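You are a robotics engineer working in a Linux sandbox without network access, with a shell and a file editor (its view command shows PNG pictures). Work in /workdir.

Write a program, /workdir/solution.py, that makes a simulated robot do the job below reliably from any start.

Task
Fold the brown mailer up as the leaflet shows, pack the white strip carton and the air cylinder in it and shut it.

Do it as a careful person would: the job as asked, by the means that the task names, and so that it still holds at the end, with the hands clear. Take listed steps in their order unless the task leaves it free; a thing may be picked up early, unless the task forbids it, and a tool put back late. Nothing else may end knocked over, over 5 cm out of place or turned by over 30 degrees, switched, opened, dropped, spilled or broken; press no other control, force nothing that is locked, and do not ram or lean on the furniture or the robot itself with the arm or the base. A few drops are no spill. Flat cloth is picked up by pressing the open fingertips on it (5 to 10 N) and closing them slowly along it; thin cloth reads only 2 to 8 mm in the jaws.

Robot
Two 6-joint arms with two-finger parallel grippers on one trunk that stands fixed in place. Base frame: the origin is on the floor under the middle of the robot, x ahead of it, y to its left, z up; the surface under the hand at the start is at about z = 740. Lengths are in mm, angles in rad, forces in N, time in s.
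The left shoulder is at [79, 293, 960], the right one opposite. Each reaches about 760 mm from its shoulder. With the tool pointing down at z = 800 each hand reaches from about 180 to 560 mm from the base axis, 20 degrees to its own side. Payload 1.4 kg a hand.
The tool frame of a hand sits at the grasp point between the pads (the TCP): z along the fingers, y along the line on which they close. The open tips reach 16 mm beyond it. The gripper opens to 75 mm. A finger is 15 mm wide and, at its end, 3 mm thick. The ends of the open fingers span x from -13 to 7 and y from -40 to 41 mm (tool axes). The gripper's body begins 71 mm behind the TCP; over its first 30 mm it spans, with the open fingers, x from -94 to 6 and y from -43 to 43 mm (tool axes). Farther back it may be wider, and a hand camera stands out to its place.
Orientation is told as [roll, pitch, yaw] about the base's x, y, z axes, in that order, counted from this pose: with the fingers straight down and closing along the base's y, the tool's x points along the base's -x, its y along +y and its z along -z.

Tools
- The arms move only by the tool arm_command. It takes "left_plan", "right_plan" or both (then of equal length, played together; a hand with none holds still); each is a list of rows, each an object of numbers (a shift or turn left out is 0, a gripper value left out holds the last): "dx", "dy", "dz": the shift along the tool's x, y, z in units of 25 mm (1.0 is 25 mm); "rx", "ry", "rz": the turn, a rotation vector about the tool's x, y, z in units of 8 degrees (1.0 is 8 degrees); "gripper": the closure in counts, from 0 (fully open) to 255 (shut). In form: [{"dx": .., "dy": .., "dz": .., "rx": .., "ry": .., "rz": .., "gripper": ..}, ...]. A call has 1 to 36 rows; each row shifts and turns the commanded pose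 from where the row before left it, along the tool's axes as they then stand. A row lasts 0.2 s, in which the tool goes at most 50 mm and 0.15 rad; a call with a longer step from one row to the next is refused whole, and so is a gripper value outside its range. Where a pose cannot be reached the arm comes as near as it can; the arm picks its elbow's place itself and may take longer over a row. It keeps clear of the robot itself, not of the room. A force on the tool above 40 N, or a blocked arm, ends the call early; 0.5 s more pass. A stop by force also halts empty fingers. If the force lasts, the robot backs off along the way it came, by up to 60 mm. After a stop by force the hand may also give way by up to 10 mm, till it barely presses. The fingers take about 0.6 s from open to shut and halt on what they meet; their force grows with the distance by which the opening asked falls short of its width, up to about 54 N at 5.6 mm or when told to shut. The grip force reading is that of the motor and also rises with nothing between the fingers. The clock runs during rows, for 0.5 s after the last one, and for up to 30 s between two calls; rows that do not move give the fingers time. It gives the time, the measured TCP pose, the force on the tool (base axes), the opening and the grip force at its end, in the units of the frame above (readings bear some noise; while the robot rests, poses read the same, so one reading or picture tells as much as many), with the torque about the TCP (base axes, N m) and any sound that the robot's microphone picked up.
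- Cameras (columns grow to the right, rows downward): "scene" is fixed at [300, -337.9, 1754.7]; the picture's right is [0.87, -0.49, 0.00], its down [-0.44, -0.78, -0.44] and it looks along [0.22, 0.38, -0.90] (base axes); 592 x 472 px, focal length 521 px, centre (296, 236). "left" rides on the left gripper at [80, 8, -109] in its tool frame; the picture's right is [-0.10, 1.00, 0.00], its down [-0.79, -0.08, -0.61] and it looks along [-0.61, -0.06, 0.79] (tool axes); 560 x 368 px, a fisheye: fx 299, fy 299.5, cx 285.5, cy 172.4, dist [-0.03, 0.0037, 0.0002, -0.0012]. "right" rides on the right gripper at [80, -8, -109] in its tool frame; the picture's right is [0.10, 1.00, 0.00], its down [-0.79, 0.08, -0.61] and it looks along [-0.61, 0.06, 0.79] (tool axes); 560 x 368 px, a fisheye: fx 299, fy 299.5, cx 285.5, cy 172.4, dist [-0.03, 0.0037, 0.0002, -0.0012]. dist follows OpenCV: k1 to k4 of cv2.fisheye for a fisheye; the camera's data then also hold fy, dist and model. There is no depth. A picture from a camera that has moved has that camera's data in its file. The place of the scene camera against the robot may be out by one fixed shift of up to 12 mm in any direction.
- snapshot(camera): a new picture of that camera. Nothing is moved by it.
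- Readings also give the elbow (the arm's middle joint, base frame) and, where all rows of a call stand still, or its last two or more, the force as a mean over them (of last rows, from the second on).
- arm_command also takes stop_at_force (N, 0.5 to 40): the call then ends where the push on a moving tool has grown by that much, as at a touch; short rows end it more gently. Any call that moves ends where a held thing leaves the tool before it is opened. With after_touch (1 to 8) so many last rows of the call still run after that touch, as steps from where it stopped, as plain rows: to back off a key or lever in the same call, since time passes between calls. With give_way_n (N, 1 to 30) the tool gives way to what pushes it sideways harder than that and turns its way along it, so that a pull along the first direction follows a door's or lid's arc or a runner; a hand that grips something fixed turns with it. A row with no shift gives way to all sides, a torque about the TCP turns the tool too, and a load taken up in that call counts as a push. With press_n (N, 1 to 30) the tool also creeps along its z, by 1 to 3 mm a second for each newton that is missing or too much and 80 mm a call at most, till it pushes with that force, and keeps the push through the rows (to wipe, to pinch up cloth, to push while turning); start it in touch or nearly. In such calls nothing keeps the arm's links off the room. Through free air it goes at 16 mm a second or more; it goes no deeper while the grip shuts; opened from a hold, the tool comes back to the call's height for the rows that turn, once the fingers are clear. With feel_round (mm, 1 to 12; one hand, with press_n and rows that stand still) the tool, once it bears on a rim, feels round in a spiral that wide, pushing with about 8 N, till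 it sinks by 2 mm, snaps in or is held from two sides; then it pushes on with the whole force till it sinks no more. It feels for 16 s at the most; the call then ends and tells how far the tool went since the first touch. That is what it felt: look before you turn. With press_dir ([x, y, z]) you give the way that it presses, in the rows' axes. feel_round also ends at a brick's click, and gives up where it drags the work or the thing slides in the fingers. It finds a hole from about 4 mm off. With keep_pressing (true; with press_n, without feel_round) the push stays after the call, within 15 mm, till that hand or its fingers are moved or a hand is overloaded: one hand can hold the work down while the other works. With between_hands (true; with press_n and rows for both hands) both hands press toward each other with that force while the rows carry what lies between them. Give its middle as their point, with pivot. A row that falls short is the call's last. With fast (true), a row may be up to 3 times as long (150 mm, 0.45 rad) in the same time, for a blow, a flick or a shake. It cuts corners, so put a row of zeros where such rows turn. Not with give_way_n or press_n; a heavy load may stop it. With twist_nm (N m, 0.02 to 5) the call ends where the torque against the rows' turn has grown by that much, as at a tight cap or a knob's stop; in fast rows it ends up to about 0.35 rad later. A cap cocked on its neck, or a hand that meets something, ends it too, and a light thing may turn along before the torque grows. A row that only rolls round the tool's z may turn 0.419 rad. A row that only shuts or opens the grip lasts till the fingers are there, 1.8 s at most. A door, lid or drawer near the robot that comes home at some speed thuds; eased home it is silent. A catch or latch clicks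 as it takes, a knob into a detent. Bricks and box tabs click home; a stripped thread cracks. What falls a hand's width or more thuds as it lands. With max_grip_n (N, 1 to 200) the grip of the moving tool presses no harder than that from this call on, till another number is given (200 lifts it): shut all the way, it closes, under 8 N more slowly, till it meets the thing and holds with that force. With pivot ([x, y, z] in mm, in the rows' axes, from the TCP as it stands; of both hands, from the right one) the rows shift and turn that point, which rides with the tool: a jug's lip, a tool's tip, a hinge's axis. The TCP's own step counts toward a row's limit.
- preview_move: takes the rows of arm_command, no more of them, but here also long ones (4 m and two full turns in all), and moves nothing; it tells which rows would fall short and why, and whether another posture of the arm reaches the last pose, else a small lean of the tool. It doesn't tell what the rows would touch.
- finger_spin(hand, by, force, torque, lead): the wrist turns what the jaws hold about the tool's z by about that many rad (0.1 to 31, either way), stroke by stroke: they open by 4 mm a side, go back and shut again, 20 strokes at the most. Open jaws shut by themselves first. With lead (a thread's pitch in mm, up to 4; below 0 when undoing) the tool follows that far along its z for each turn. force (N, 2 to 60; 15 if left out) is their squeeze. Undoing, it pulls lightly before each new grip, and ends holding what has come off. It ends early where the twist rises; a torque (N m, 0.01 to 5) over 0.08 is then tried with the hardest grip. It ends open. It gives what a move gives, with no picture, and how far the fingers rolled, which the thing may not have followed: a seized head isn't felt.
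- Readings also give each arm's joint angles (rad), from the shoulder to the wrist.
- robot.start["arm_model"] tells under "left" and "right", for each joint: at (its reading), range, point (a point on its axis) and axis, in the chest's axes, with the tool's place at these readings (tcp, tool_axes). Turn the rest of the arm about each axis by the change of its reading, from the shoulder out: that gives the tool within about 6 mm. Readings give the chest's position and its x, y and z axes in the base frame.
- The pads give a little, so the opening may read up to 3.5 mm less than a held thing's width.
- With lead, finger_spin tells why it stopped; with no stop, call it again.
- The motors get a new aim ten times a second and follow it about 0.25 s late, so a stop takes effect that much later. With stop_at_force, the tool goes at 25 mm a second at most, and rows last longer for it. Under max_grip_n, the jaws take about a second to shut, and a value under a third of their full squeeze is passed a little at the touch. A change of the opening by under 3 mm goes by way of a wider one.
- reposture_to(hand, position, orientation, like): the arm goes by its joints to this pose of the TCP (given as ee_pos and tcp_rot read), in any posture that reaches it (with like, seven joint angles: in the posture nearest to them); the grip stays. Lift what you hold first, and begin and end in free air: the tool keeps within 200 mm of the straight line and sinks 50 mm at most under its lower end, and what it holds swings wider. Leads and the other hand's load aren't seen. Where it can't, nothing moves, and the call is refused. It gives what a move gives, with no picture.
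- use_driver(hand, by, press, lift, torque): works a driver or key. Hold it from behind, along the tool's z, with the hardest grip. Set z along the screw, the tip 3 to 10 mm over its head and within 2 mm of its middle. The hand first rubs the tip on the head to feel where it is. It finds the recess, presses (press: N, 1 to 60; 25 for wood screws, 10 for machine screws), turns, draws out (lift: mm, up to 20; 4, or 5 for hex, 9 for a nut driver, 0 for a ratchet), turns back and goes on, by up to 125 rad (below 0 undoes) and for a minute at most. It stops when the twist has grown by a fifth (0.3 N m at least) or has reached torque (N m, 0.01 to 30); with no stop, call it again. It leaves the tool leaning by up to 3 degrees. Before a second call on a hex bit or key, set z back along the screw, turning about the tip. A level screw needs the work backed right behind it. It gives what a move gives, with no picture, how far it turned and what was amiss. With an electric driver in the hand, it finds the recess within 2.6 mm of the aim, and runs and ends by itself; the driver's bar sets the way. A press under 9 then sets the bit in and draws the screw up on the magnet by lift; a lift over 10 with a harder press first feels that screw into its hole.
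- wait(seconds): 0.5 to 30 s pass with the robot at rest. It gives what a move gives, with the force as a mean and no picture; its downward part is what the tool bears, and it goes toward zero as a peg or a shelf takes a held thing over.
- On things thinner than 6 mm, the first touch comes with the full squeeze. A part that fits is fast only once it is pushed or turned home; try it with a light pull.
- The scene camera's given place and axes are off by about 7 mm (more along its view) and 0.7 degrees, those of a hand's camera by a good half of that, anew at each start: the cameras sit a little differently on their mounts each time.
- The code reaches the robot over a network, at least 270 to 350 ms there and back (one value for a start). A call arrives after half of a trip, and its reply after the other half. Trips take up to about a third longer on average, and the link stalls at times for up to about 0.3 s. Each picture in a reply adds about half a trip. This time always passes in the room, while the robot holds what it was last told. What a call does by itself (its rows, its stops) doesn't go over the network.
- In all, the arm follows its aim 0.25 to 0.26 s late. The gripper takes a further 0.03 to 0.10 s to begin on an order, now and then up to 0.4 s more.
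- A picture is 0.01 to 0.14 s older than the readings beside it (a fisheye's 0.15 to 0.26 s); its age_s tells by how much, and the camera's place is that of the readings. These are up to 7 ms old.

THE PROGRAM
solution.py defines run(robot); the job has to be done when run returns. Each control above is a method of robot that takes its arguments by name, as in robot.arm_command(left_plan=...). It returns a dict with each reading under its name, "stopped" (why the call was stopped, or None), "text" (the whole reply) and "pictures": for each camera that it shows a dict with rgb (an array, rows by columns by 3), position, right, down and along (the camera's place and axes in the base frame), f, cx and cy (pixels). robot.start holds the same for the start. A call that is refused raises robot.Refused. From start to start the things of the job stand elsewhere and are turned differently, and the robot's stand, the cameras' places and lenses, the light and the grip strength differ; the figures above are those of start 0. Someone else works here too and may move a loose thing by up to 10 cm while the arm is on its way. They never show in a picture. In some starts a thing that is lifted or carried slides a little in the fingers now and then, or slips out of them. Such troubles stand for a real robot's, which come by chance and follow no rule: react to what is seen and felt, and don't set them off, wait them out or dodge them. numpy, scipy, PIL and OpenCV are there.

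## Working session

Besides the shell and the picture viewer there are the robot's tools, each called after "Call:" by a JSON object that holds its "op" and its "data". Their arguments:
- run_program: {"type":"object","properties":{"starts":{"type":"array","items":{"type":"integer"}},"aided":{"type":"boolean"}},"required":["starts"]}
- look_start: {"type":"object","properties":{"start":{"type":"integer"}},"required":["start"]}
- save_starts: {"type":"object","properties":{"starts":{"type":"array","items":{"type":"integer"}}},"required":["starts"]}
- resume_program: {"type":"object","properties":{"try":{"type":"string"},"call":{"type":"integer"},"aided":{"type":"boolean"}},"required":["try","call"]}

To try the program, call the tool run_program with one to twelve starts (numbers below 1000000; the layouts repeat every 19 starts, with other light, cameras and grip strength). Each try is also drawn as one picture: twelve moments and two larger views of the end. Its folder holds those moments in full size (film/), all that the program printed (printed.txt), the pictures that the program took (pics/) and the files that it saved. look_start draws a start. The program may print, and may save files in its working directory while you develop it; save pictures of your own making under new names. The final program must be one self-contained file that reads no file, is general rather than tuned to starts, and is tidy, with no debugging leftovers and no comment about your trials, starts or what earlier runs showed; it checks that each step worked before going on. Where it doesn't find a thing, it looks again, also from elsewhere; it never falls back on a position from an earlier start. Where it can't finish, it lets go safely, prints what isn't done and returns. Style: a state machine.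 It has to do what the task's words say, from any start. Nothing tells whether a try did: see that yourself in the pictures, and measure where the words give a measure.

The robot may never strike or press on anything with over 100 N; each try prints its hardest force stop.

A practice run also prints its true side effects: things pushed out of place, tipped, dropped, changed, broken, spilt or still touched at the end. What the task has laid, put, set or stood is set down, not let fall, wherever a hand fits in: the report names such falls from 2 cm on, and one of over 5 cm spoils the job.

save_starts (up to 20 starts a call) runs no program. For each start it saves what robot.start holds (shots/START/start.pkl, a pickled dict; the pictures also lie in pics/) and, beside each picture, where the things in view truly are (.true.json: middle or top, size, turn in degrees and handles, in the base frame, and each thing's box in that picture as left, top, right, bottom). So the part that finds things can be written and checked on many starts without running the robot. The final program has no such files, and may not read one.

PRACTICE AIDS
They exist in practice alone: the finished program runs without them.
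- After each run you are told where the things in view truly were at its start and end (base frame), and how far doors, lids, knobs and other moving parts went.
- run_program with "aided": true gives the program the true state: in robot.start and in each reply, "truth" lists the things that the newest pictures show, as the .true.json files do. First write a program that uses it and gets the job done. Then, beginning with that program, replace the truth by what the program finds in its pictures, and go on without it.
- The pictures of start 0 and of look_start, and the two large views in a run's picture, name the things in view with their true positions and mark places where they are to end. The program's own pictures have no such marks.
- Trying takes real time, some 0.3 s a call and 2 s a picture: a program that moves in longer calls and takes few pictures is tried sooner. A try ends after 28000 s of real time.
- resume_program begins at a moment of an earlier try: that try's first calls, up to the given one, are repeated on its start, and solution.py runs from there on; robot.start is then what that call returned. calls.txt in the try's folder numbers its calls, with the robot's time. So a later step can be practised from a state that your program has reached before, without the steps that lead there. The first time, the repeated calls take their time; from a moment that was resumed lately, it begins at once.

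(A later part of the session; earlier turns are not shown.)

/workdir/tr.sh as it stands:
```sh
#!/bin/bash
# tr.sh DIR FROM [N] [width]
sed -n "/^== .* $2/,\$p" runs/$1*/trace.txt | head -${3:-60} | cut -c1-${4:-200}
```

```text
truly, at the end (base frame, mm): brown mailer middle [386.0, 5.0, 741.0], turned -91.0 degrees; white strip carton middle [678.0, -385.0, 750.0], turned 0.0 degrees; brown mailer inside top [390.0, 5.0, 743.0], turned -91.0 degrees; air cylinder middle [559.0, 314.0, 749.0], turned 154.0 degrees; leaflet middle [345.0, 511.0, 873.0], turned 180.0 degrees; brown mailer left lid wing middle [461.0, 119.0, 862.0], turned to 1.5 degrees (shut 90.0, open 0.0); brown mailer left inner wall middle [388.0, 209.0, 742.0], turned to -0.1 degrees (shut 90.0, open 0.0); brown mailer left wall top middle [387.0, 175.0, 742.0], turned to 0.1 degrees (shut 90.0, open 0.0); brown mailer left front ear middle [340.0, 108.0, 780.0], turned to 84.5 degrees (shut 90.0, open 0.0); red plug gauge middle [532.0, -558.0, 782.0], turned -90.0 degrees; green plug gauge middle [532.0, -628.0, 782.0], turned -90.0 degrees; brown mailer left outer wall middle [387.0, 140.0, 742.0], turned to 0.0 degrees (shut 90.0, open 0.0); brown mailer left back ear middle [425.0, 106.0, 775.0], turned to 85.7 degrees (shut 90.0, open 0.0); brown mailer tuck flap middle [468.0, 4.0, 946.0], turned to -0.1 degrees (shut 90.0, open 0.0)
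truly, parts that move: brown mailer right front ear turns from 90 (shut) to 0 (open) degrees: -0 at the start, -6.6 to 145.9 on the way, 86 at the end; brown mailer right inner wall turns from 90 (shut) to 0 (open) degrees: 0 at the start, 0 to 0 on the way, -0 at the end; brown mailer right wall top turns from 90 (shut) to 0 (open) degrees: 0 at the start, 0 to 0 on the way, -0 at the end; brown mailer front wall turns from 90 (shut) to 0 (open) degrees: 0 at the start, 0 to 138 on the way, 66.8 at the end; brown mailer right outer wall turns from 90 (shut) to 0 (open) degrees: -0 at the start, -0 to 0.4 on the way, 0.1 at the end; brown mailer right back ear turns from 90 (shut) to 0 (open) degrees: 0 at the start, -9.8 to 133.9 on the way, 78.6 at the end; brown mailer left back ear turns from 90 (shut) to 0 (open) degrees: 0 at the start, -9.8 to 145.3 on the way, 85.7 at the end; brown mailer left lid wing turns from 90 (shut) to 0 (open) degrees: 0 at the start, 0 to 3.5 on the way, 1.5 at the end
FORCED knock
END square t=796 ['M(386,5,-1.0)', 'LBe=86', 'LFe=84', 'Lw=2']

start 203: the program ran to its end; ended at 628 s after 266 calls; force stops 0; side effects: none; picture: runs/069_start203/film.png
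truly, at the start (base frame, mm): brown mailer middle [237.0, -3.0, 741.0], turned -84.0 degrees; white strip carton middle [483.0, -280.0, 750.0], turned -22.0 degrees; brown mailer inside top [241.0, -2.0, 743.0], turned -84.0 degrees; air cylinder middle [222.0, 322.0, 749.0], turned -94.0 degrees; green plug gauge middle [382.0, -528.0, 782.0], turned -90.0 degrees; red plug gauge middle [382.0, -458.0, 782.0], turned -90.0 degrees; yellow oil bottle middle [412.0, -602.0, 790.0], turned -90.0 degrees; brown mailer left back ear middle [312.0, 132.0, 741.0], turned to 0.0 degrees (shut 90.0, open 0.0); brown mailer left outer wall middle [222.0, 131.0, 741.0], turned to -0.0 degrees (shut 90.0, open 0.0); brown mailer left wall top middle [218.0, 166.0, 741.0], turned to 0.0 degrees (shut 90.0, open 0.0); brown mailer left inner wall middle [215.0, 200.0, 741.0], turned to 0.0 degrees (shut 90.0, open 0.0); brown mailer left lid wing middle [403.0, 131.0, 741.0], turned to 0.0 degrees (shut 90.0, open 0.0); brown mailer back wall middle [327.0, 7.0, 741.0], turned to -0.0 degrees (shut 90.0, open 0.0); brown mailer left front ear middle [134.0, 113.0, 741.0], turned to -0.0 degrees (shut 90.0, open 0.0); brown mailer lid middle [415.0, 16.0, 741.0], turned to -0.0 degrees (shut 90.0, open 0.0); brown mailer front wall middle [147.0, -13.0, 741.0], turned to 0.0 degrees (shut 90.0, open 0.0)
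truly, at the end (base frame, mm): brown mailer middle [372.0, 11.0, 741.0], turned -90.0 degrees; white strip carton middle [547.0, -314.0, 750.0], turned 25.0 degrees; brown mailer inside top [376.0, 11.0, 743.0], turned -90.0 degrees; air cylinder middle [222.0, 322.0, 749.0], turned -94.0 degrees; green plug gauge middle [382.0, -528.0, 782.0], turned -90.0 degrees; red plug gauge middle [382.0, -458.0, 782.0], turned -90.0 degrees; leaflet middle [195.0, 611.0, 873.0], turned 180.0 degrees; yellow oil bottle middle [412.0, -602.0, 790.0], turned -90.0 degrees; brown mailer left inner wall middle [372.0, 215.0, 742.0], turned to -0.0 degrees (shut 90.0, open 0.0); brown mailer left lid wing middle [475.0, 126.0, 854.0], turned to 0.1 degrees (shut 90.0, open 0.0); brown mailer left front ear middle [300.0, 137.0, 769.0], turned to -0.9 degrees (shut 90.0, open 0.0); brown mailer left wall top middle [372.0, 181.0, 742.0], turned to 0.0 degrees (shut 90.0, open 0.0); brown mailer left outer wall middle [372.0, 146.0, 742.0], turned to 0.0 degrees (shut 90.0, open 0.0); brown mailer left back ear middle [444.0, 137.0, 769.0], turned to -0.9 degrees (shut 90.0, open 0.0)
truly, parts that move: brown mailer left back ear turns from 90 (shut) to 0 (open) degrees: 0 at the start, -9.3 to 0.2 on the way, -0.9 at the end; brown mailer left outer wall turns from 90 (shut) to 0 (open) degrees: -0 at the start, -0 to 0.4 on the way, 0 at the end; brown mailer left wall top turns from 90 (shut) to 0 (open) degrees: 0 at the start, 0 to 0.1 on the way, 0 at the end; brown mailer left inner wall turns from 90 (shut) to 0 (open) degrees: 0 at the start, 0 to 0 on the way, -0 at the end; brown mailer left lid wing turns from 90 (shut) to 0 (open) degrees: 0 at the start, 0 to 0.1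 on the way, 0.1 at the end; brown mailer back wall turns from 90 (shut) to 0 (open) degrees: -0 at the start, -0 to 139.3 on the way, 65.3 at the end; brown mailer left front ear turns from 90 (shut) to 0 (open) degrees: -0 at the start, -7.1 to 0.1 on the way, -0.9 at the end; brown mailer lid turns from 90 (shut) to 0 (open) degrees: -0 at the start, -0 to 24.2 on the way, 6.7 at the end
FORCED knock
END ears left t=628 ['M(372,11,0.0)', 'LBe=-1', 'LFe=-1']

start 209: the program ran to its end; ended at 963 s after 404 calls; force stops 0; side effects: none; picture: runs/069_start209/film.png
truly, at the start (base frame, mm): brown mailer middle [430.0, 6.0, 741.0], turned -116.0 degrees; white strip carton middle [627.0, -292.0, 750.0], turned -51.0 degrees; brown mailer inside top [433.0, 5.0, 743.0], turned -116.0 degrees; air cylinder middle [553.0, 355.0, 749.0], turned -72.0 degrees; leaflet middle [345.0, 661.0, 873.0], turned 180.0 degrees; green plug gauge middle [532.0, -478.0, 782.0], turned -90.0 degrees; red plug gauge middle [532.0, -408.0, 782.0], turned -90.0 degrees; yellow oil bottle middle [562.0, -552.0, 790.0], turned -90.0 degrees; brown mailer right inner wall middle [339.0, -176.0, 741.0], turned to 0.0 degrees (shut 90.0, open 0.0); brown mailer right wall top middle [354.0, -146.0, 741.0], turned to 0.0 degrees (shut 90.0, open 0.0); brown mailer right outer wall middle [370.0, -114.0, 741.0], turned to -0.0 degrees (shut 90.0, open 0.0); brown mailer right back ear middle [454.0, -146.0, 741.0], turned to 0.0 degrees (shut 90.0, open 0.0); brown mailer left front ear middle [406.0, 159.0, 741.0], turned to -0.0 degrees (shut 90.0, open 0.0)
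truly, at the end (base frame, mm): brown mailer middle [400.0, 19.0, 741.0], turned -92.0 degrees; leaflet middle [345.0, 661.0, 873.0], turned 180.0 degrees; brown mailer left wall top middle [405.0, 119.0, 805.0], turned to 77.7 degrees (shut 90.0, open 0.0); brown mailer left front ear middle [368.0, 121.0, 775.0], turned to 89.6 degrees (shut 90.0, open 0.0); green plug gauge middle [532.0, -478.0, 782.0], turned -90.0 degrees; brown mailer left outer wall middle [405.0, 123.0, 773.0], turned to 89.7 degrees (shut 90.0, open 0.0); brown mailer left lid wing middle [405.0, 111.0, 779.0], turned to 89.1 degrees (shut 90.0, open 0.0); red plug gauge middle [532.0, -408.0, 782.0], turned -90.0 degrees; yellow oil bottle middle [562.0, -552.0, 790.0], turned -90.0 degrees
truly, parts that move: brown mailer right inner wall turns from 90 (shut) to 0 (open) degrees: 0 at the start, 0 to 135.8 on the way, 101 at the end; brown mailer right wall top turns from 90 (shut) to 0 (open) degrees: 0 at the start, 0 to 80.2 on the way, 78.2 at the end; brown mailer right outer wall turns from 90 (shut) to 0 (open) degrees: -0 at the start, -0 to 90.5 on the way, 89.7 at the end; brown mailer right back ear turns from 90 (shut) to 0 (open) degrees: 0 at the start, -8.2 to 134.2 on the way, 89.5 at the end; brown mailer left front ear turns from 90 (shut) to 0 (open) degrees: -0 at the start, -7.5 to 150.2 on the way, 89.6 at the end; brown mailer left outer wall turns from 90 (shut) to 0 (open) degrees: -0 at the start, -0.7 to 90.5 on the way, 89.7 at the end; brown mailer left wall top turns from 90 (shut) to 0 (open) degrees: 0 at the start, 0 to 79.9 on the way, 77.7 at the end; brown mailer left back ear turns from 90 (shut) to 0 (open) degrees: 0 at the start, -8.2 to 142.6 on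 the way, 89.5 at the end
END shut t=963 ['M(400,19,-2.0)', 'LFe=90', 'Li=102', 'Lo=90', 'Lt=78', 'Lw=89']

start 224: the program ran to its end; ended at 293 s after 144 calls; force stops 0; side effects: none; picture: runs/069_start224/film.png
truly, at the start (base frame, mm): brown mailer middle [398.0, 80.0, 741.0], turned -59.0 degrees; white strip carton middle [493.0, -311.0, 750.0], turned 63.0 degrees; brown mailer inside top [401.0, 82.0, 743.0], turned -59.0 degrees; air cylinder middle [455.0, 320.0, 749.0], turned 66.0 degrees; brown mailer right front ear middle [387.0, -74.0, 741.0], turned to -0.0 degrees (shut 90.0, open 0.0); brown mailer front wall middle [321.0, 33.0, 741.0], turned to 0.0 degrees (shut 90.0, open 0.0); leaflet middle [295.0, 611.0, 873.0], turned 180.0 degrees; brown mailer right outer wall middle [468.0, -36.0, 741.0], turned to -0.0 degrees (shut 90.0, open 0.0); brown mailer right wall top middle [486.0, -66.0, 741.0], turned to 0.0 degrees (shut 90.0, open 0.0); brown mailer right inner wall middle [503.0, -95.0, 741.0], turned to 0.0 degrees (shut 90.0, open 0.0); brown mailer left front ear middle [256.0, 142.0, 741.0], turned to -0.0 degrees (shut 90.0, open 0.0); brown mailer right back ear middle [539.0, 18.0, 741.0], turned to 0.0 degrees (shut 90.0, open 0.0); brown mailer back wall middle [475.0, 127.0, 741.0], turned to -0.0 degrees (shut 90.0, open 0.0); brown mailer left outer wall middle [328.0, 195.0, 741.0], turned to -0.0 degrees (shut 90.0, open 0.0); brown mailer left inner wall middle [292.0, 254.0, 741.0], turned to 0.0 degrees (shut 90.0, open 0.0); brown mailer left wall top middle [310.0, 225.0, 741.0], turned to 0.0 degrees (shut 90.0, open 0.0)
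truly, at the end (base frame, mm): brown mailer middle [398.0, 80.0, 741.0], turned -59.0 degrees; white strip carton middle [493.0, -311.0, 750.0], turned 63.0 degrees; brown mailer inside top [401.0, 82.0, 743.0], turned -59.0 degrees; air cylinder middle [455.0, 320.0, 749.0], turned 66.0 degrees; leaflet middle [295.0, 611.0, 873.0], turned 180.0 degrees; brown mailer left inner wall middle [292.0, 254.0, 741.0], turned to 0.0 degrees (shut 90.0, open 0.0); brown mailer left wall top middle [310.0, 225.0, 741.0], turned to 0.0 degrees (shut 90.0, open 0.0); brown mailer left back ear middle [409.0, 234.0, 741.0], turned to 0.0 degrees (shut 90.0, open 0.0); green plug gauge middle [482.0, -528.0, 782.0], turned -90.0 degrees; brown mailer left outer wall middle [328.0, 195.0, 741.0], turned to -0.0 degrees (shut 90.0, open 0.0); red plug gauge middle [482.0, -458.0, 782.0], turned -90.0 degrees; brown mailer left lid wing middle [492.0, 272.0, 741.0], turned to 0.0 degrees (shut 90.0, open 0.0); yellow oil bottle middle [512.0, -602.0, 790.0], turned -90.0 degrees; brown mailer left front ear middle [256.0, 142.0, 741.0], turned to -0.0 degrees (shut 90.0, open 0.0)
truly, parts that move: brown mailer right front ear turns from 90 (shut) to 0 (open) degrees: -0 at the start, -0 to -0 on the way, -0 at the end; brown mailer front wall turns from 90 (shut) to 0 (open) degrees: 0 at the start, 0 to 0 on the way, 0 at the end; brown mailer right outer wall turns from 90 (shut) to 0 (open) degrees: -0 at the start, -0 to -0 on the way, -0 at the end; brown mailer right wall top turns from 90 (shut) to 0 (open) degrees: 0 at the start, 0 to 0 on the way, 0 at the end; brown mailer right inner wall turns from 90 (shut) to 0 (open) degrees: 0 at the start, 0 to 0 on the way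, 0 at the end; brown mailer left front ear turns from 90 (shut) to 0 (open) degrees: -0 at the start, -0 to -0 on the way, -0 at the end; brown mailer right back ear turns from 90 (shut) to 0 (open) degrees: 0 at the start, 0 to 0 on the way, 0 at the end; brown mailer back wall turns from 90 (shut) to 0 (open) degrees: -0 at the start, -0 to -0 on the way, -0 at the end
TROUBLE 16 survey the blank was not found [('survey', 1118)]
TROUBLE 30 survey the blank was not found [('survey', 1118)]
TROUBLE 44 survey the blank was not found [('survey', 1118)]
TROUBLE 58 survey the blank was not found [('survey', 1118)]
TROUBLE 72 survey the blank was not found [('survey', 1118)]
TROUBLE 86 survey the blank was not found [('survey', 1118)]
TROUBLE 100 survey the blank was not found [('survey', 1118)]
TROUBLE 114 survey the blank was not found [('survey', 1118)]
TROUBLE 128 survey the blank was not found [('survey', 1118)]
TROUBLE 142 survey the blank was not found [('survey', 1118)]
END survey t=293 ['M(398,80,31.0)']

start 225: the program ran to its end; ended at 1037 s after 421 calls; force stops 0; side effects: none; picture: runs/069_start225/film.png
truly, at the start (base frame, mm): brown mailer middle [349.0, -28.0, 741.0], turned -73.0 degrees; white strip carton middle [549.0, -312.0, 750.0], turned -122.0 degrees; brown mailer inside top [353.0, -26.0, 743.0], turned -73.0 degrees; air cylinder middle [518.0, 346.0, 749.0], turned -21.0 degrees; brown mailer left wall top middle [299.0, 135.0, 741.0], turned to 0.0 degrees (shut 90.0, open 0.0); brown mailer left inner wall middle [289.0, 168.0, 741.0], turned to 0.0 degrees (shut 90.0, open 0.0); brown mailer left outer wall middle [310.0, 102.0, 741.0], turned to -0.0 degrees (shut 90.0, open 0.0); brown mailer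 left back ear middle [397.0, 119.0, 741.0], turned to 0.0 degrees (shut 90.0, open 0.0); brown mailer left front ear middle [227.0, 67.0, 741.0], turned to -0.0 degrees (shut 90.0, open 0.0); red plug gauge middle [482.0, -508.0, 782.0], turned -90.0 degrees; brown mailer left lid wing middle [488.0, 135.0, 741.0], turned to 0.0 degrees (shut 90.0, open 0.0); brown mailer back wall middle [436.0, -1.0, 741.0], turned to -0.0 degrees (shut 90.0, open 0.0); brown mailer front wall middle [263.0, -54.0, 741.0], turned to 0.0 degrees (shut 90.0, open 0.0); green plug gauge middle [482.0, -578.0, 782.0], turned -90.0 degrees; brown mailer lid middle [521.0, 25.0, 741.0], turned to -0.0 degrees (shut 90.0, open 0.0); brown mailer right inner wall middle [409.0, -223.0, 741.0], turned to 0.0 degrees (shut 90.0, open 0.0)
truly, at the end (base frame, mm): brown mailer middle [396.0, 15.0, 741.0], turned -92.0 degrees; leaflet middle [295.0, 561.0, 873.0], turned 180.0 degrees; red plug gauge middle [482.0, -508.0, 782.0], turned -90.0 degrees; green plug gauge middle [482.0, -578.0, 782.0], turned -90.0 degrees; brown mailer left wall top middle [399.0, 115.0, 805.0], turned to 76.3 degrees (shut 90.0, open 0.0); brown mailer left front ear middle [363.0, 116.0, 775.0], turned to 89.5 degrees (shut 90.0, open 0.0); yellow oil bottle middle [512.0, -652.0, 790.0], turned -90.0 degrees; brown mailer left outer wall middle [399.0, 119.0, 773.0], turned to 89.7 degrees (shut 90.0, open 0.0); brown mailer left inner wall middle [399.0, 112.0, 775.0], turned to 102.9 degrees (shut 90.0, open 0.0)
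truly, parts that move: brown mailer left wall top turns from 90 (shut) to 0 (open) degrees: 0 at the start, -0.1 to 79.7 on the way, 76.3 at the end; brown mailer left inner wall turns from 90 (shut) to 0 (open) degrees: 0 at the start, 0 to 128.7 on the way, 102.9 at the end; brown mailer left outer wall turns from 90 (shut) to 0 (open) degrees: -0 at the start, -0 to 90.5 on the way, 89.7 at the end; brown mailer left back ear turns from 90 (shut) to 0 (open) degrees: 0 at the start, -8.2 to 144.6 on the way, 89.5 at the end; brown mailer left front ear turns from 90 (shut) to 0 (open) degrees: -0 at the start, -6.5 to 148.5 on the way, 89.5 at the end; brown mailer left lid wing turns from 90 (shut) to 0 (open) degrees: 0 at the start, 0 to 149.3 on the way, 89.1 at the end; brown mailer back wall turns from 90 (shut) to 0 (open) degrees: -0 at the start, -0 to 138.8 on the way, 88.9 at the end; brown mailer front wall turns from 90 (shut) to 0 (open) degrees: 0 at the start, 0 to 138 on the way, 83.3 at the end
END shut t=1037 ['M(396,15,-2.0)', 'LFe=90', 'Li=103', 'Lo=90', 'Lt=76']

start 229: the program ran to its end; ended at 1025 s after 434 calls; force stops 0; side effects: none; picture: runs/069_start229/film.png
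truly, at the start (base frame, mm): brown mailer middle [396.0, -80.0, 741.0], turned -123.0 degrees; white strip carton middle [562.0, -358.0, 750.0], turned 16.0 degrees; brown mailer inside top [399.0, -82.0, 743.0], turned -123.0 degrees; air cylinder middle [551.0, 249.0, 749.0], turned 42.0 degrees; brown mailer left front ear middle [389.0, 74.0, 741.0], turned to -0.0 degrees (shut 90.0, open 0.0); brown mailer front wall middle [320.0, -31.0, 741.0], turned to 0.0 degrees (shut 90.0, open 0.0); brown mailer left outer wall middle [469.0, 33.0, 741.0], turned to -0.0 degrees (shut 90.0, open 0.0); brown mailer left wall top middle [488.0, 63.0, 741.0], turned to 0.0 degrees (shut 90.0, open 0.0); brown mailer left inner wall middle [507.0, 91.0, 741.0], turned to 0.0 degrees (shut 90.0, open 0.0); green plug gauge middle [532.0, -578.0, 782.0], turned -90.0 degrees; red plug gauge middle [532.0, -508.0, 782.0], turned -90.0 degrees; brown mailer right front ear middle [252.0, -138.0, 741.0], turned to -0.0 degrees (shut 90.0, open 0.0); brown mailer left back ear middle [539.0, -22.0, 741.0], turned to 0.0 degrees (shut 90.0, open 0.0); yellow oil bottle middle [562.0, -652.0, 790.0], turned -90.0 degrees; brown mailer back wall middle [472.0, -129.0, 741.0], turned to -0.0 degrees (shut 90.0, open 0.0); brown mailer right outer wall middle [323.0, -193.0, 741.0], turned to -0.0 degrees (shut 90.0, open 0.0)
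truly, at the end (base frame, mm): brown mailer middle [385.0, 22.0, 741.0], turned -90.0 degrees; leaflet middle [345.0, 561.0, 873.0], turned 180.0 degrees; brown mailer left wall top middle [384.0, 123.0, 805.0], turned to 80.9 degrees (shut 90.0, open 0.0); brown mailer left front ear middle [348.0, 122.0, 774.0], turned to 89.8 degrees (shut 90.0, open 0.0); brown mailer left outer wall middle [384.0, 126.0, 773.0], turned to 89.6 degrees (shut 90.0, open 0.0); brown mailer left inner wall middle [384.0, 119.0, 775.0], turned to 98.4 degrees (shut 90.0, open 0.0); red plug gauge middle [532.0, -508.0, 782.0], turned -90.0 degrees; green plug gauge middle [532.0, -578.0, 782.0], turned -90.0 degrees
truly, parts that move: brown mailer left front ear turns from 90 (shut) to 0 (open) degrees: -0 at the start, -7.5 to 149.2 on the way, 89.8 at the end; brown mailer front wall turns from 90 (shut) to 0 (open) degrees: 0 at the start, 0 to 138.5 on the way, 83.5 at the end; brown mailer left outer wall turns from 90 (shut) to 0 (open) degrees: -0 at the start, -0.6 to 90.6 on the way, 89.6 at the end; brown mailer left wall top turns from 90 (shut) to 0 (open) degrees: 0 at the start, 0 to 81.9 on the way, 80.9 at the end; brown mailer left inner wall turns from 90 (shut) to 0 (open) degrees: 0 at the start, 0 to 131.4 on the way, 98.4 at the end; brown mailer right front ear turns from 90 (shut) to 0 (open) degrees: -0 at the start, -7.5 to 146.5 on the way, 89.5 at the end; brown mailer left back ear turns from 90 (shut) to 0 (open) degrees: 0 at the start, -10.6 to 152.7 on the way, 89.5 at the end; brown mailer back wall turns from 90 (shut) to 0 (open) degrees: -0 at the start, -0 to 140 on the way, 89.4 at the end
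END shut t=1025 ['M(385,22,0.0)', 'LFe=90', 'Li=98', 'Lo=90', 'Lt=81']

start 233: the program ran to its end; ended at 1058 s after 446 calls; force stops 0; side effects: none; picture: runs/069_start233/film.png
truly, at the start (base frame, mm): brown mailer middle [429.0, -18.0, 742.0], turned -124.0 degrees; white strip carton middle [568.0, -300.0, 752.0], turned 80.0 degrees; brown mailer inside top [432.0, -20.0, 743.0], turned -124.0 degrees; air cylinder middle [364.0, 274.0, 749.0], turned 88.0 degrees; brown mailer front wall middle [354.0, 33.0, 742.0], turned to 0.0 degrees (shut 90.0, open 0.0); brown mailer left front ear middle [426.0, 137.0, 742.0], turned to -0.0 degrees (shut 90.0, open 0.0); brown mailer right front ear middle [284.0, -72.0, 741.0], turned to 0.0 degrees (shut 90.0, open 0.0); brown mailer left outer wall middle [505.0, 94.0, 742.0], turned to -0.0 degrees (shut 90.0, open 0.0); green plug gauge middle [532.0, -578.0, 782.0], turned -90.0 degrees; red plug gauge middle [532.0, -508.0, 782.0], turned -90.0 degrees; brown mailer left wall top middle [524.0, 122.0, 742.0], turned to -0.0 degrees (shut 90.0, open 0.0); brown mailer left inner wall middle [544.0, 151.0, 742.0], turned to -0.0 degrees (shut 90.0, open 0.0); brown mailer right outer wall middle [353.0, -129.0, 741.0], turned to 0.0 degrees (shut 90.0, open 0.0); yellow oil bottle middle [562.0, -652.0, 790.0], turned -90.0 degrees; brown mailer back wall middle [503.0, -69.0, 742.0], turned to -0.0 degrees (shut 90.0, open 0.0); brown mailer left back ear middle [573.0, 36.0, 742.0], turned to 0.0 degrees (shut 90.0, open 0.0)
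truly, at the end (base frame, mm): brown mailer middle [399.0, 16.0, 741.0], turned -90.0 degrees; leaflet middle [345.0, 561.0, 873.0], turned 180.0 degrees; brown mailer left wall top middle [398.0, 116.0, 805.0], turned to 80.2 degrees (shut 90.0, open 0.0); brown mailer left front ear middle [362.0, 116.0, 774.0], turned to 89.8 degrees (shut 90.0, open 0.0); brown mailer left outer wall middle [398.0, 120.0, 773.0], turned to 89.6 degrees (shut 90.0, open 0.0); red plug gauge middle [532.0, -508.0, 782.0], turned -90.0 degrees; green plug gauge middle [532.0, -578.0, 782.0], turned -90.0 degrees; brown mailer left inner wall middle [398.0, 113.0, 775.0], turned to 99.0 degrees (shut 90.0, open 0.0)
truly, parts that move: brown mailer front wall turns from 90 (shut) to 0 (open) degrees: 0 at the start, 0 to 138.3 on the way, 83.4 at the end; brown mailer left front ear turns from 90 (shut) to 0 (open) degrees: -0 at the start, -7.1 to 148.9 on the way, 89.8 at the end; brown mailer right front ear turns from 90 (shut) to 0 (open) degrees: 0 at the start, -7.1 to 146.1 on the way, 89.5 at the end; brown mailer left outer wall turns from 90 (shut) to 0 (open) degrees: -0 at the start, -0.6 to 90.7 on the way, 89.6 at the end; brown mailer left wall top turns from 90 (shut) to 0 (open) degrees: -0 at the start, -0 to 82 on the way, 80.2 at the end; brown mailer left inner wall turns from 90 (shut) to 0 (open) degrees: -0 at the start, -0 to 130.6 on the way, 99 at the end; brown mailer right outer wall turns from 90 (shut) to 0 (open) degrees: 0 at the start, 0 to 90.4 on the way, 89.7 at the end; brown mailer back wall turns from 90 (shut) to 0 (open) degrees: -0 at the start, -0 to 139.4 on the way, 91.2 at the end
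END shut t=1058 ['M(399,16,0.0)', 'LFe=90', 'Li=99', 'Lo=90', 'Lt=80', 'Lw=89']

start 234: the program ran to its end; ended at 1433 s after 606 calls; force stops 0; side effects: none; picture: runs/069_start234/film.png
truly, at the start (base frame, mm): brown mailer middle [302.0, 124.0, 742.0], turned -57.0 degrees; white strip carton middle [429.0, -245.0, 750.0], turned -133.0 degrees; brown mailer inside top [305.0, 126.0, 743.0], turned -57.0 degrees; air cylinder middle [419.0, 320.0, 752.0], turned -64.0 degrees; green plug gauge middle [432.0, -478.0, 782.0], turned -90.0 degrees; red plug gauge middle [432.0, -408.0, 782.0], turned -90.0 degrees; leaflet middle [245.0, 661.0, 873.0], turned 180.0 degrees; yellow oil bottle middle [462.0, -552.0, 790.0], turned -90.0 degrees; brown mailer left inner wall middle [190.0, 295.0, 742.0], turned to -0.0 degrees (shut 90.0, open 0.0); brown mailer left wall top middle [209.0, 266.0, 742.0], turned to -0.0 degrees (shut 90.0, open 0.0); brown mailer left back ear middle [307.0, 279.0, 742.0], turned to 0.0 degrees (shut 90.0, open 0.0); brown mailer left lid wing middle [389.0, 320.0, 741.0], turned to -0.0 degrees (shut 90.0, open 0.0); brown mailer left outer wall middle [228.0, 237.0, 742.0], turned to 0.0 degrees (shut 90.0, open 0.0); brown mailer left front ear middle [158.0, 180.0, 741.0], turned to 0.0 degrees (shut 90.0, open 0.0); brown mailer lid middle [452.0, 223.0, 741.0], turned to -0.0 degrees (shut 90.0, open 0.0); brown mailer back wall middle [378.0, 174.0, 741.0], turned to -0.0 degrees (shut 90.0, open 0.0)
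truly, at the end (base frame, mm): brown mailer middle [398.0, 12.0, 741.0], turned -91.0 degrees; green plug gauge middle [432.0, -478.0, 782.0], turned -90.0 degrees; leaflet middle [245.0, 661.0, 873.0], turned 180.0 degrees; yellow oil bottle middle [462.0, -552.0, 790.0], turned -90.0 degrees; red plug gauge middle [432.0, -408.0, 782.0], turned -90.0 degrees; brown mailer left wall top middle [401.0, 113.0, 805.0], turned to 78.3 degrees (shut 90.0, open 0.0); brown mailer left front ear middle [365.0, 113.0, 774.0], turned to 89.5 degrees (shut 90.0, open 0.0); brown mailer left outer wall middle [401.0, 116.0, 773.0], turned to 89.6 degrees (shut 90.0, open 0.0)
truly, parts that move: brown mailer left inner wall turns from 90 (shut) to 0 (open) degrees: -0 at the start, -0.4 to 127.3 on the way, 100.9 at the end; brown mailer left wall top turns from 90 (shut) to 0 (open) degrees: -0 at the start, -0.3 to 80.2 on the way, 78.3 at the end; brown mailer left back ear turns from 90 (shut) to 0 (open) degrees: 0 at the start, -7.2 to 140.2 on the way, 89.5 at the end; brown mailer left lid wing turns from 90 (shut) to 0 (open) degrees: -0 at the start, -0 to 149 on the way, 89.1 at the end; brown mailer left outer wall turns from 90 (shut) to 0 (open) degrees: 0 at the start, 0 to 90.6 on the way, 89.6 at the end; brown mailer left front ear turns from 90 (shut) to 0 (open) degrees: 0 at the start, -5.5 to 146.8 on the way, 89.5 at the end; brown mailer lid turns from 90 (shut) to 0 (open) degrees: -0 at the start, -0 to 94.6 on the way, 94.6 at the end; brown mailer back wall turns from 90 (shut) to 0 (open) degrees: -0 at the start, -0 to 138.3 on the way, 87.7 at the end
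END shut t=1432 ['M(398,12,-1.0)', 'LFe=90', 'Li=101', 'Lo=90', 'Lt=78']

start 239: the program ran to its end; ended at 998 s after 423 calls; force stops 0; side effects: none; picture: runs/069_start239/film.png
truly, at the start (base frame, mm): brown mailer middle [433.0, -60.0, 741.0], turned -119.0 degrees; white strip carton middle [460.0, -418.0, 750.0], turned 128.0 degrees; brown mailer inside top [436.0, -62.0, 743.0], turned -119.0 degrees; air cylinder middle [467.0, 251.0, 749.0], turned 15.0 degrees; brown mailer front wall middle [354.0, -16.0, 741.0], turned to 0.0 degrees (shut 90.0, open 0.0); red plug gauge middle [532.0, -558.0, 782.0], turned -90.0 degrees; green plug gauge middle [532.0, -628.0, 782.0], turned -90.0 degrees; brown mailer left front ear middle [416.0, 94.0, 741.0], turned to -0.0 degrees (shut 90.0, open 0.0); brown mailer right front ear middle [293.0, -127.0, 741.0], turned to -0.0 degrees (shut 90.0, open 0.0); yellow oil bottle middle [562.0, -702.0, 790.0], turned -90.0 degrees; brown mailer left outer wall middle [498.0, 58.0, 741.0], turned to -0.0 degrees (shut 90.0, open 0.0); brown mailer left wall top middle [515.0, 89.0, 741.0], turned to 0.0 degrees (shut 90.0, open 0.0); brown mailer right outer wall middle [367.0, -178.0, 741.0], turned to -0.0 degrees (shut 90.0, open 0.0); brown mailer left inner wall middle [532.0, 119.0, 741.0], turned to 0.0 degrees (shut 90.0, open 0.0); brown mailer right inner wall middle [334.0, -238.0, 741.0], turned to 0.0 degrees (shut 90.0, open 0.0); brown mailer right wall top middle [350.0, -208.0, 741.0], turned to 0.0 degrees (shut 90.0, open 0.0)
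truly, at the end (base frame, mm): brown mailer middle [391.0, 23.0, 741.0], turned -89.0 degrees; leaflet middle [346.0, 518.0, 873.0], turned -179.0 degrees; brown mailer left wall top middle [390.0, 123.0, 805.0], turned to 78.1 degrees (shut 90.0, open 0.0); brown mailer left front ear middle [353.0, 123.0, 775.0], turned to 89.5 degrees (shut 90.0, open 0.0); brown mailer left outer wall middle [390.0, 127.0, 773.0], turned to 89.6 degrees (shut 90.0, open 0.0); red plug gauge middle [532.0, -558.0, 782.0], turned -90.0 degrees; brown mailer left inner wall middle [390.0, 119.0, 775.0], turned to 101.2 degrees (shut 90.0, open 0.0); green plug gauge middle [532.0, -628.0, 782.0], turned -90.0 degrees
truly, parts that move: brown mailer front wall turns from 90 (shut) to 0 (open) degrees: 0 at the start, 0 to 137.2 on the way, 83.4 at the end; brown mailer left front ear turns from 90 (shut) to 0 (open) degrees: -0 at the start, -4.9 to 148.3 on the way, 89.5 at the end; brown mailer right front ear turns from 90 (shut) to 0 (open) degrees: -0 at the start, -4.9 to 145.4 on the way, 89.6 at the end; brown mailer left outer wall turns from 90 (shut) to 0 (open) degrees: -0 at the start, -0.6 to 90.5 on the way, 89.6 at the end; brown mailer left wall top turns from 90 (shut) to 0 (open) degrees: 0 at the start, 0 to 80.3 on the way, 78.1 at the end; brown mailer right outer wall turns from 90 (shut) to 0 (open) degrees: -0 at the start, -0 to 90.5 on the way, 89.6 at the end; brown mailer left inner wall turns from 90 (shut) to 0 (open) degrees: 0 at the start, 0 to 131.2 on the way, 101.2 at the end; brown mailer right inner wall turns from 90 (shut) to 0 (open) degrees: 0 at the start, -0.3 to 133.9 on the way, 100.1 at the end
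END shut t=998 ['M(391,23,1.0)', 'LFe=90', 'Li=101', 'Lo=90', 'Lt=78']
```

```bash
cd /workdir && ls src && wc -l src/*.py && ./tr.sh 069_start224 survey 40 200 | head -60
```

```text
a_geo.py
b_arm.py
c_box.py
d_see.py
dev.py
e_job.py
head.txt
over.py
tail.txt
   147 src/a_geo.py
   305 src/b_arm.py
    47 src/c_box.py
   361 src/d_see.py
    96 src/dev.py
  1142 src/e_job.py
    13 src/over.py
  2111 total
== 0 survey t=0 14:19:33
1 stand_asi:9 l(300,485,1000)d(-0,2,0)F(2,2,2)w75 M(398,80,31.1)
2 stand_asi:10 l(300,410,1045)d(0,4,0)F(3,1,2)w75
3 stand_asi:9 r(322,-88,1000)d(1,-1,-2)F(2,1,1)w75
4 stand_asi:10 r(230,-540,1045)d(-2,-1,3)F(1,-1,1)w75 M(398,80,31.0)
5 overviews:9 r(353,-273,1045)d(1,1,-0)F(-2,0,-2)w75
6 overviews:10 #0 scene
7 overviews:12 r(230,-540,1045)d(-2,-0,-1)F(-1,3,-3)w75
8 overviews:9 l(213,515,1045)d(-1,-0,-2)F(0,1,0)w75 r(327,-423,1045)d(1,-1,-3)F(-0,-1,-1)w75
9 overviews:10 #1 scene
10 overviews:12 l(300,410,1045)d(-2,-0,-2)F(-2,-0,-2)w75 r(230,-540,1045)d(-4,-0,-3)F(2,-1,2)w75
11 overviews:9 l(323,275,1045)d(-2,-1,1)F(0,1,-1)w75 M(398,80,31.2)
12 overviews:10 #2 scene
13 overviews:12 l(300,410,1045)d(-1,1,0)F(-1,-2,-1)w75 M(398,80,31.0)
14 overviews:9 l(85,563,1045)d(0,-2,1)F(0,-0,-1)w75 r(87,-593,1045)d(2,1,1)F(0,-0,0)w75
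15 overviews:10 #3 scene
16 overviews:12 l(300,410,1045)d(-2,0,1)F(-0,1,2)w75 r(230,-540,1045)d(-0,-1,1)F(1,-3,3)w75
TROUBLE 16 survey the blank was not found [('survey', 1118)]
survey: the blank was not found
17 anchor:6 left(-0.6,-0.3,0.6) t=36.1
18 anchor:6 right(-0.1,-0.3,0.3) t=37.3
== 18 survey t=37 14:20:27
19 overviews:9 r(353,-273,1045)d(0,-3,0)F(0,-0,0)w75
20 overviews:10 #4 scene
21 overviews:12 r(230,-540,1045)d(-2,1,-2)F(-1,3,-3)w75
22 overviews:9 l(213,515,1045)d(-1,0,0)F(-1,-1,-1)w75 r(327,-423,1045)d(-3,1,-2)F(0,-0,-1)w75
23 overviews:10 #5 scene
24 overviews:12 l(300,410,1045)d(-2,0,0)F(0,1,0)w75 r(230,-540,1045)d(-2,-0,0)F(0,1,-2)w75
25 overviews:9 l(323,275,1045)d(-2,1,2)F(0,1,-1)w75 M(398,80,31.2)
26 overviews:10 #6 scene
27 overviews:12 l(300,410,1045)d(-1,-3,-1)F(1,-1,1)w75 M(398,80,31.0)
28 overviews:9 l(85,563,1045)d(-2,-0,1)F(0,-1,-2)w75 r(87,-593,1045)d(-1,2,2)F(1,-0,-0)w75
29 overviews:10 #7 scene
30 overviews:12 l(300,410,1045)d(-2,-3,1)F(-2,-1,-1)w75 r(230,-540,1045)d(1,0,-0)F(-1,2,-2)w75
TROUBLE 30 survey the blank was not found [('survey', 1118)]
survey: the blank was not found
31 anchor:6 left(-1.2,-1.6,0.0) t=64.7
32 anchor:6 right(0.7,-0.0,-0.1) t=65.9
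== 32 survey t=66 14:21:05
33 overviews:9 r(353,-273,1045)d(-2,-2,-1)F(-0,-1,1)w75
```

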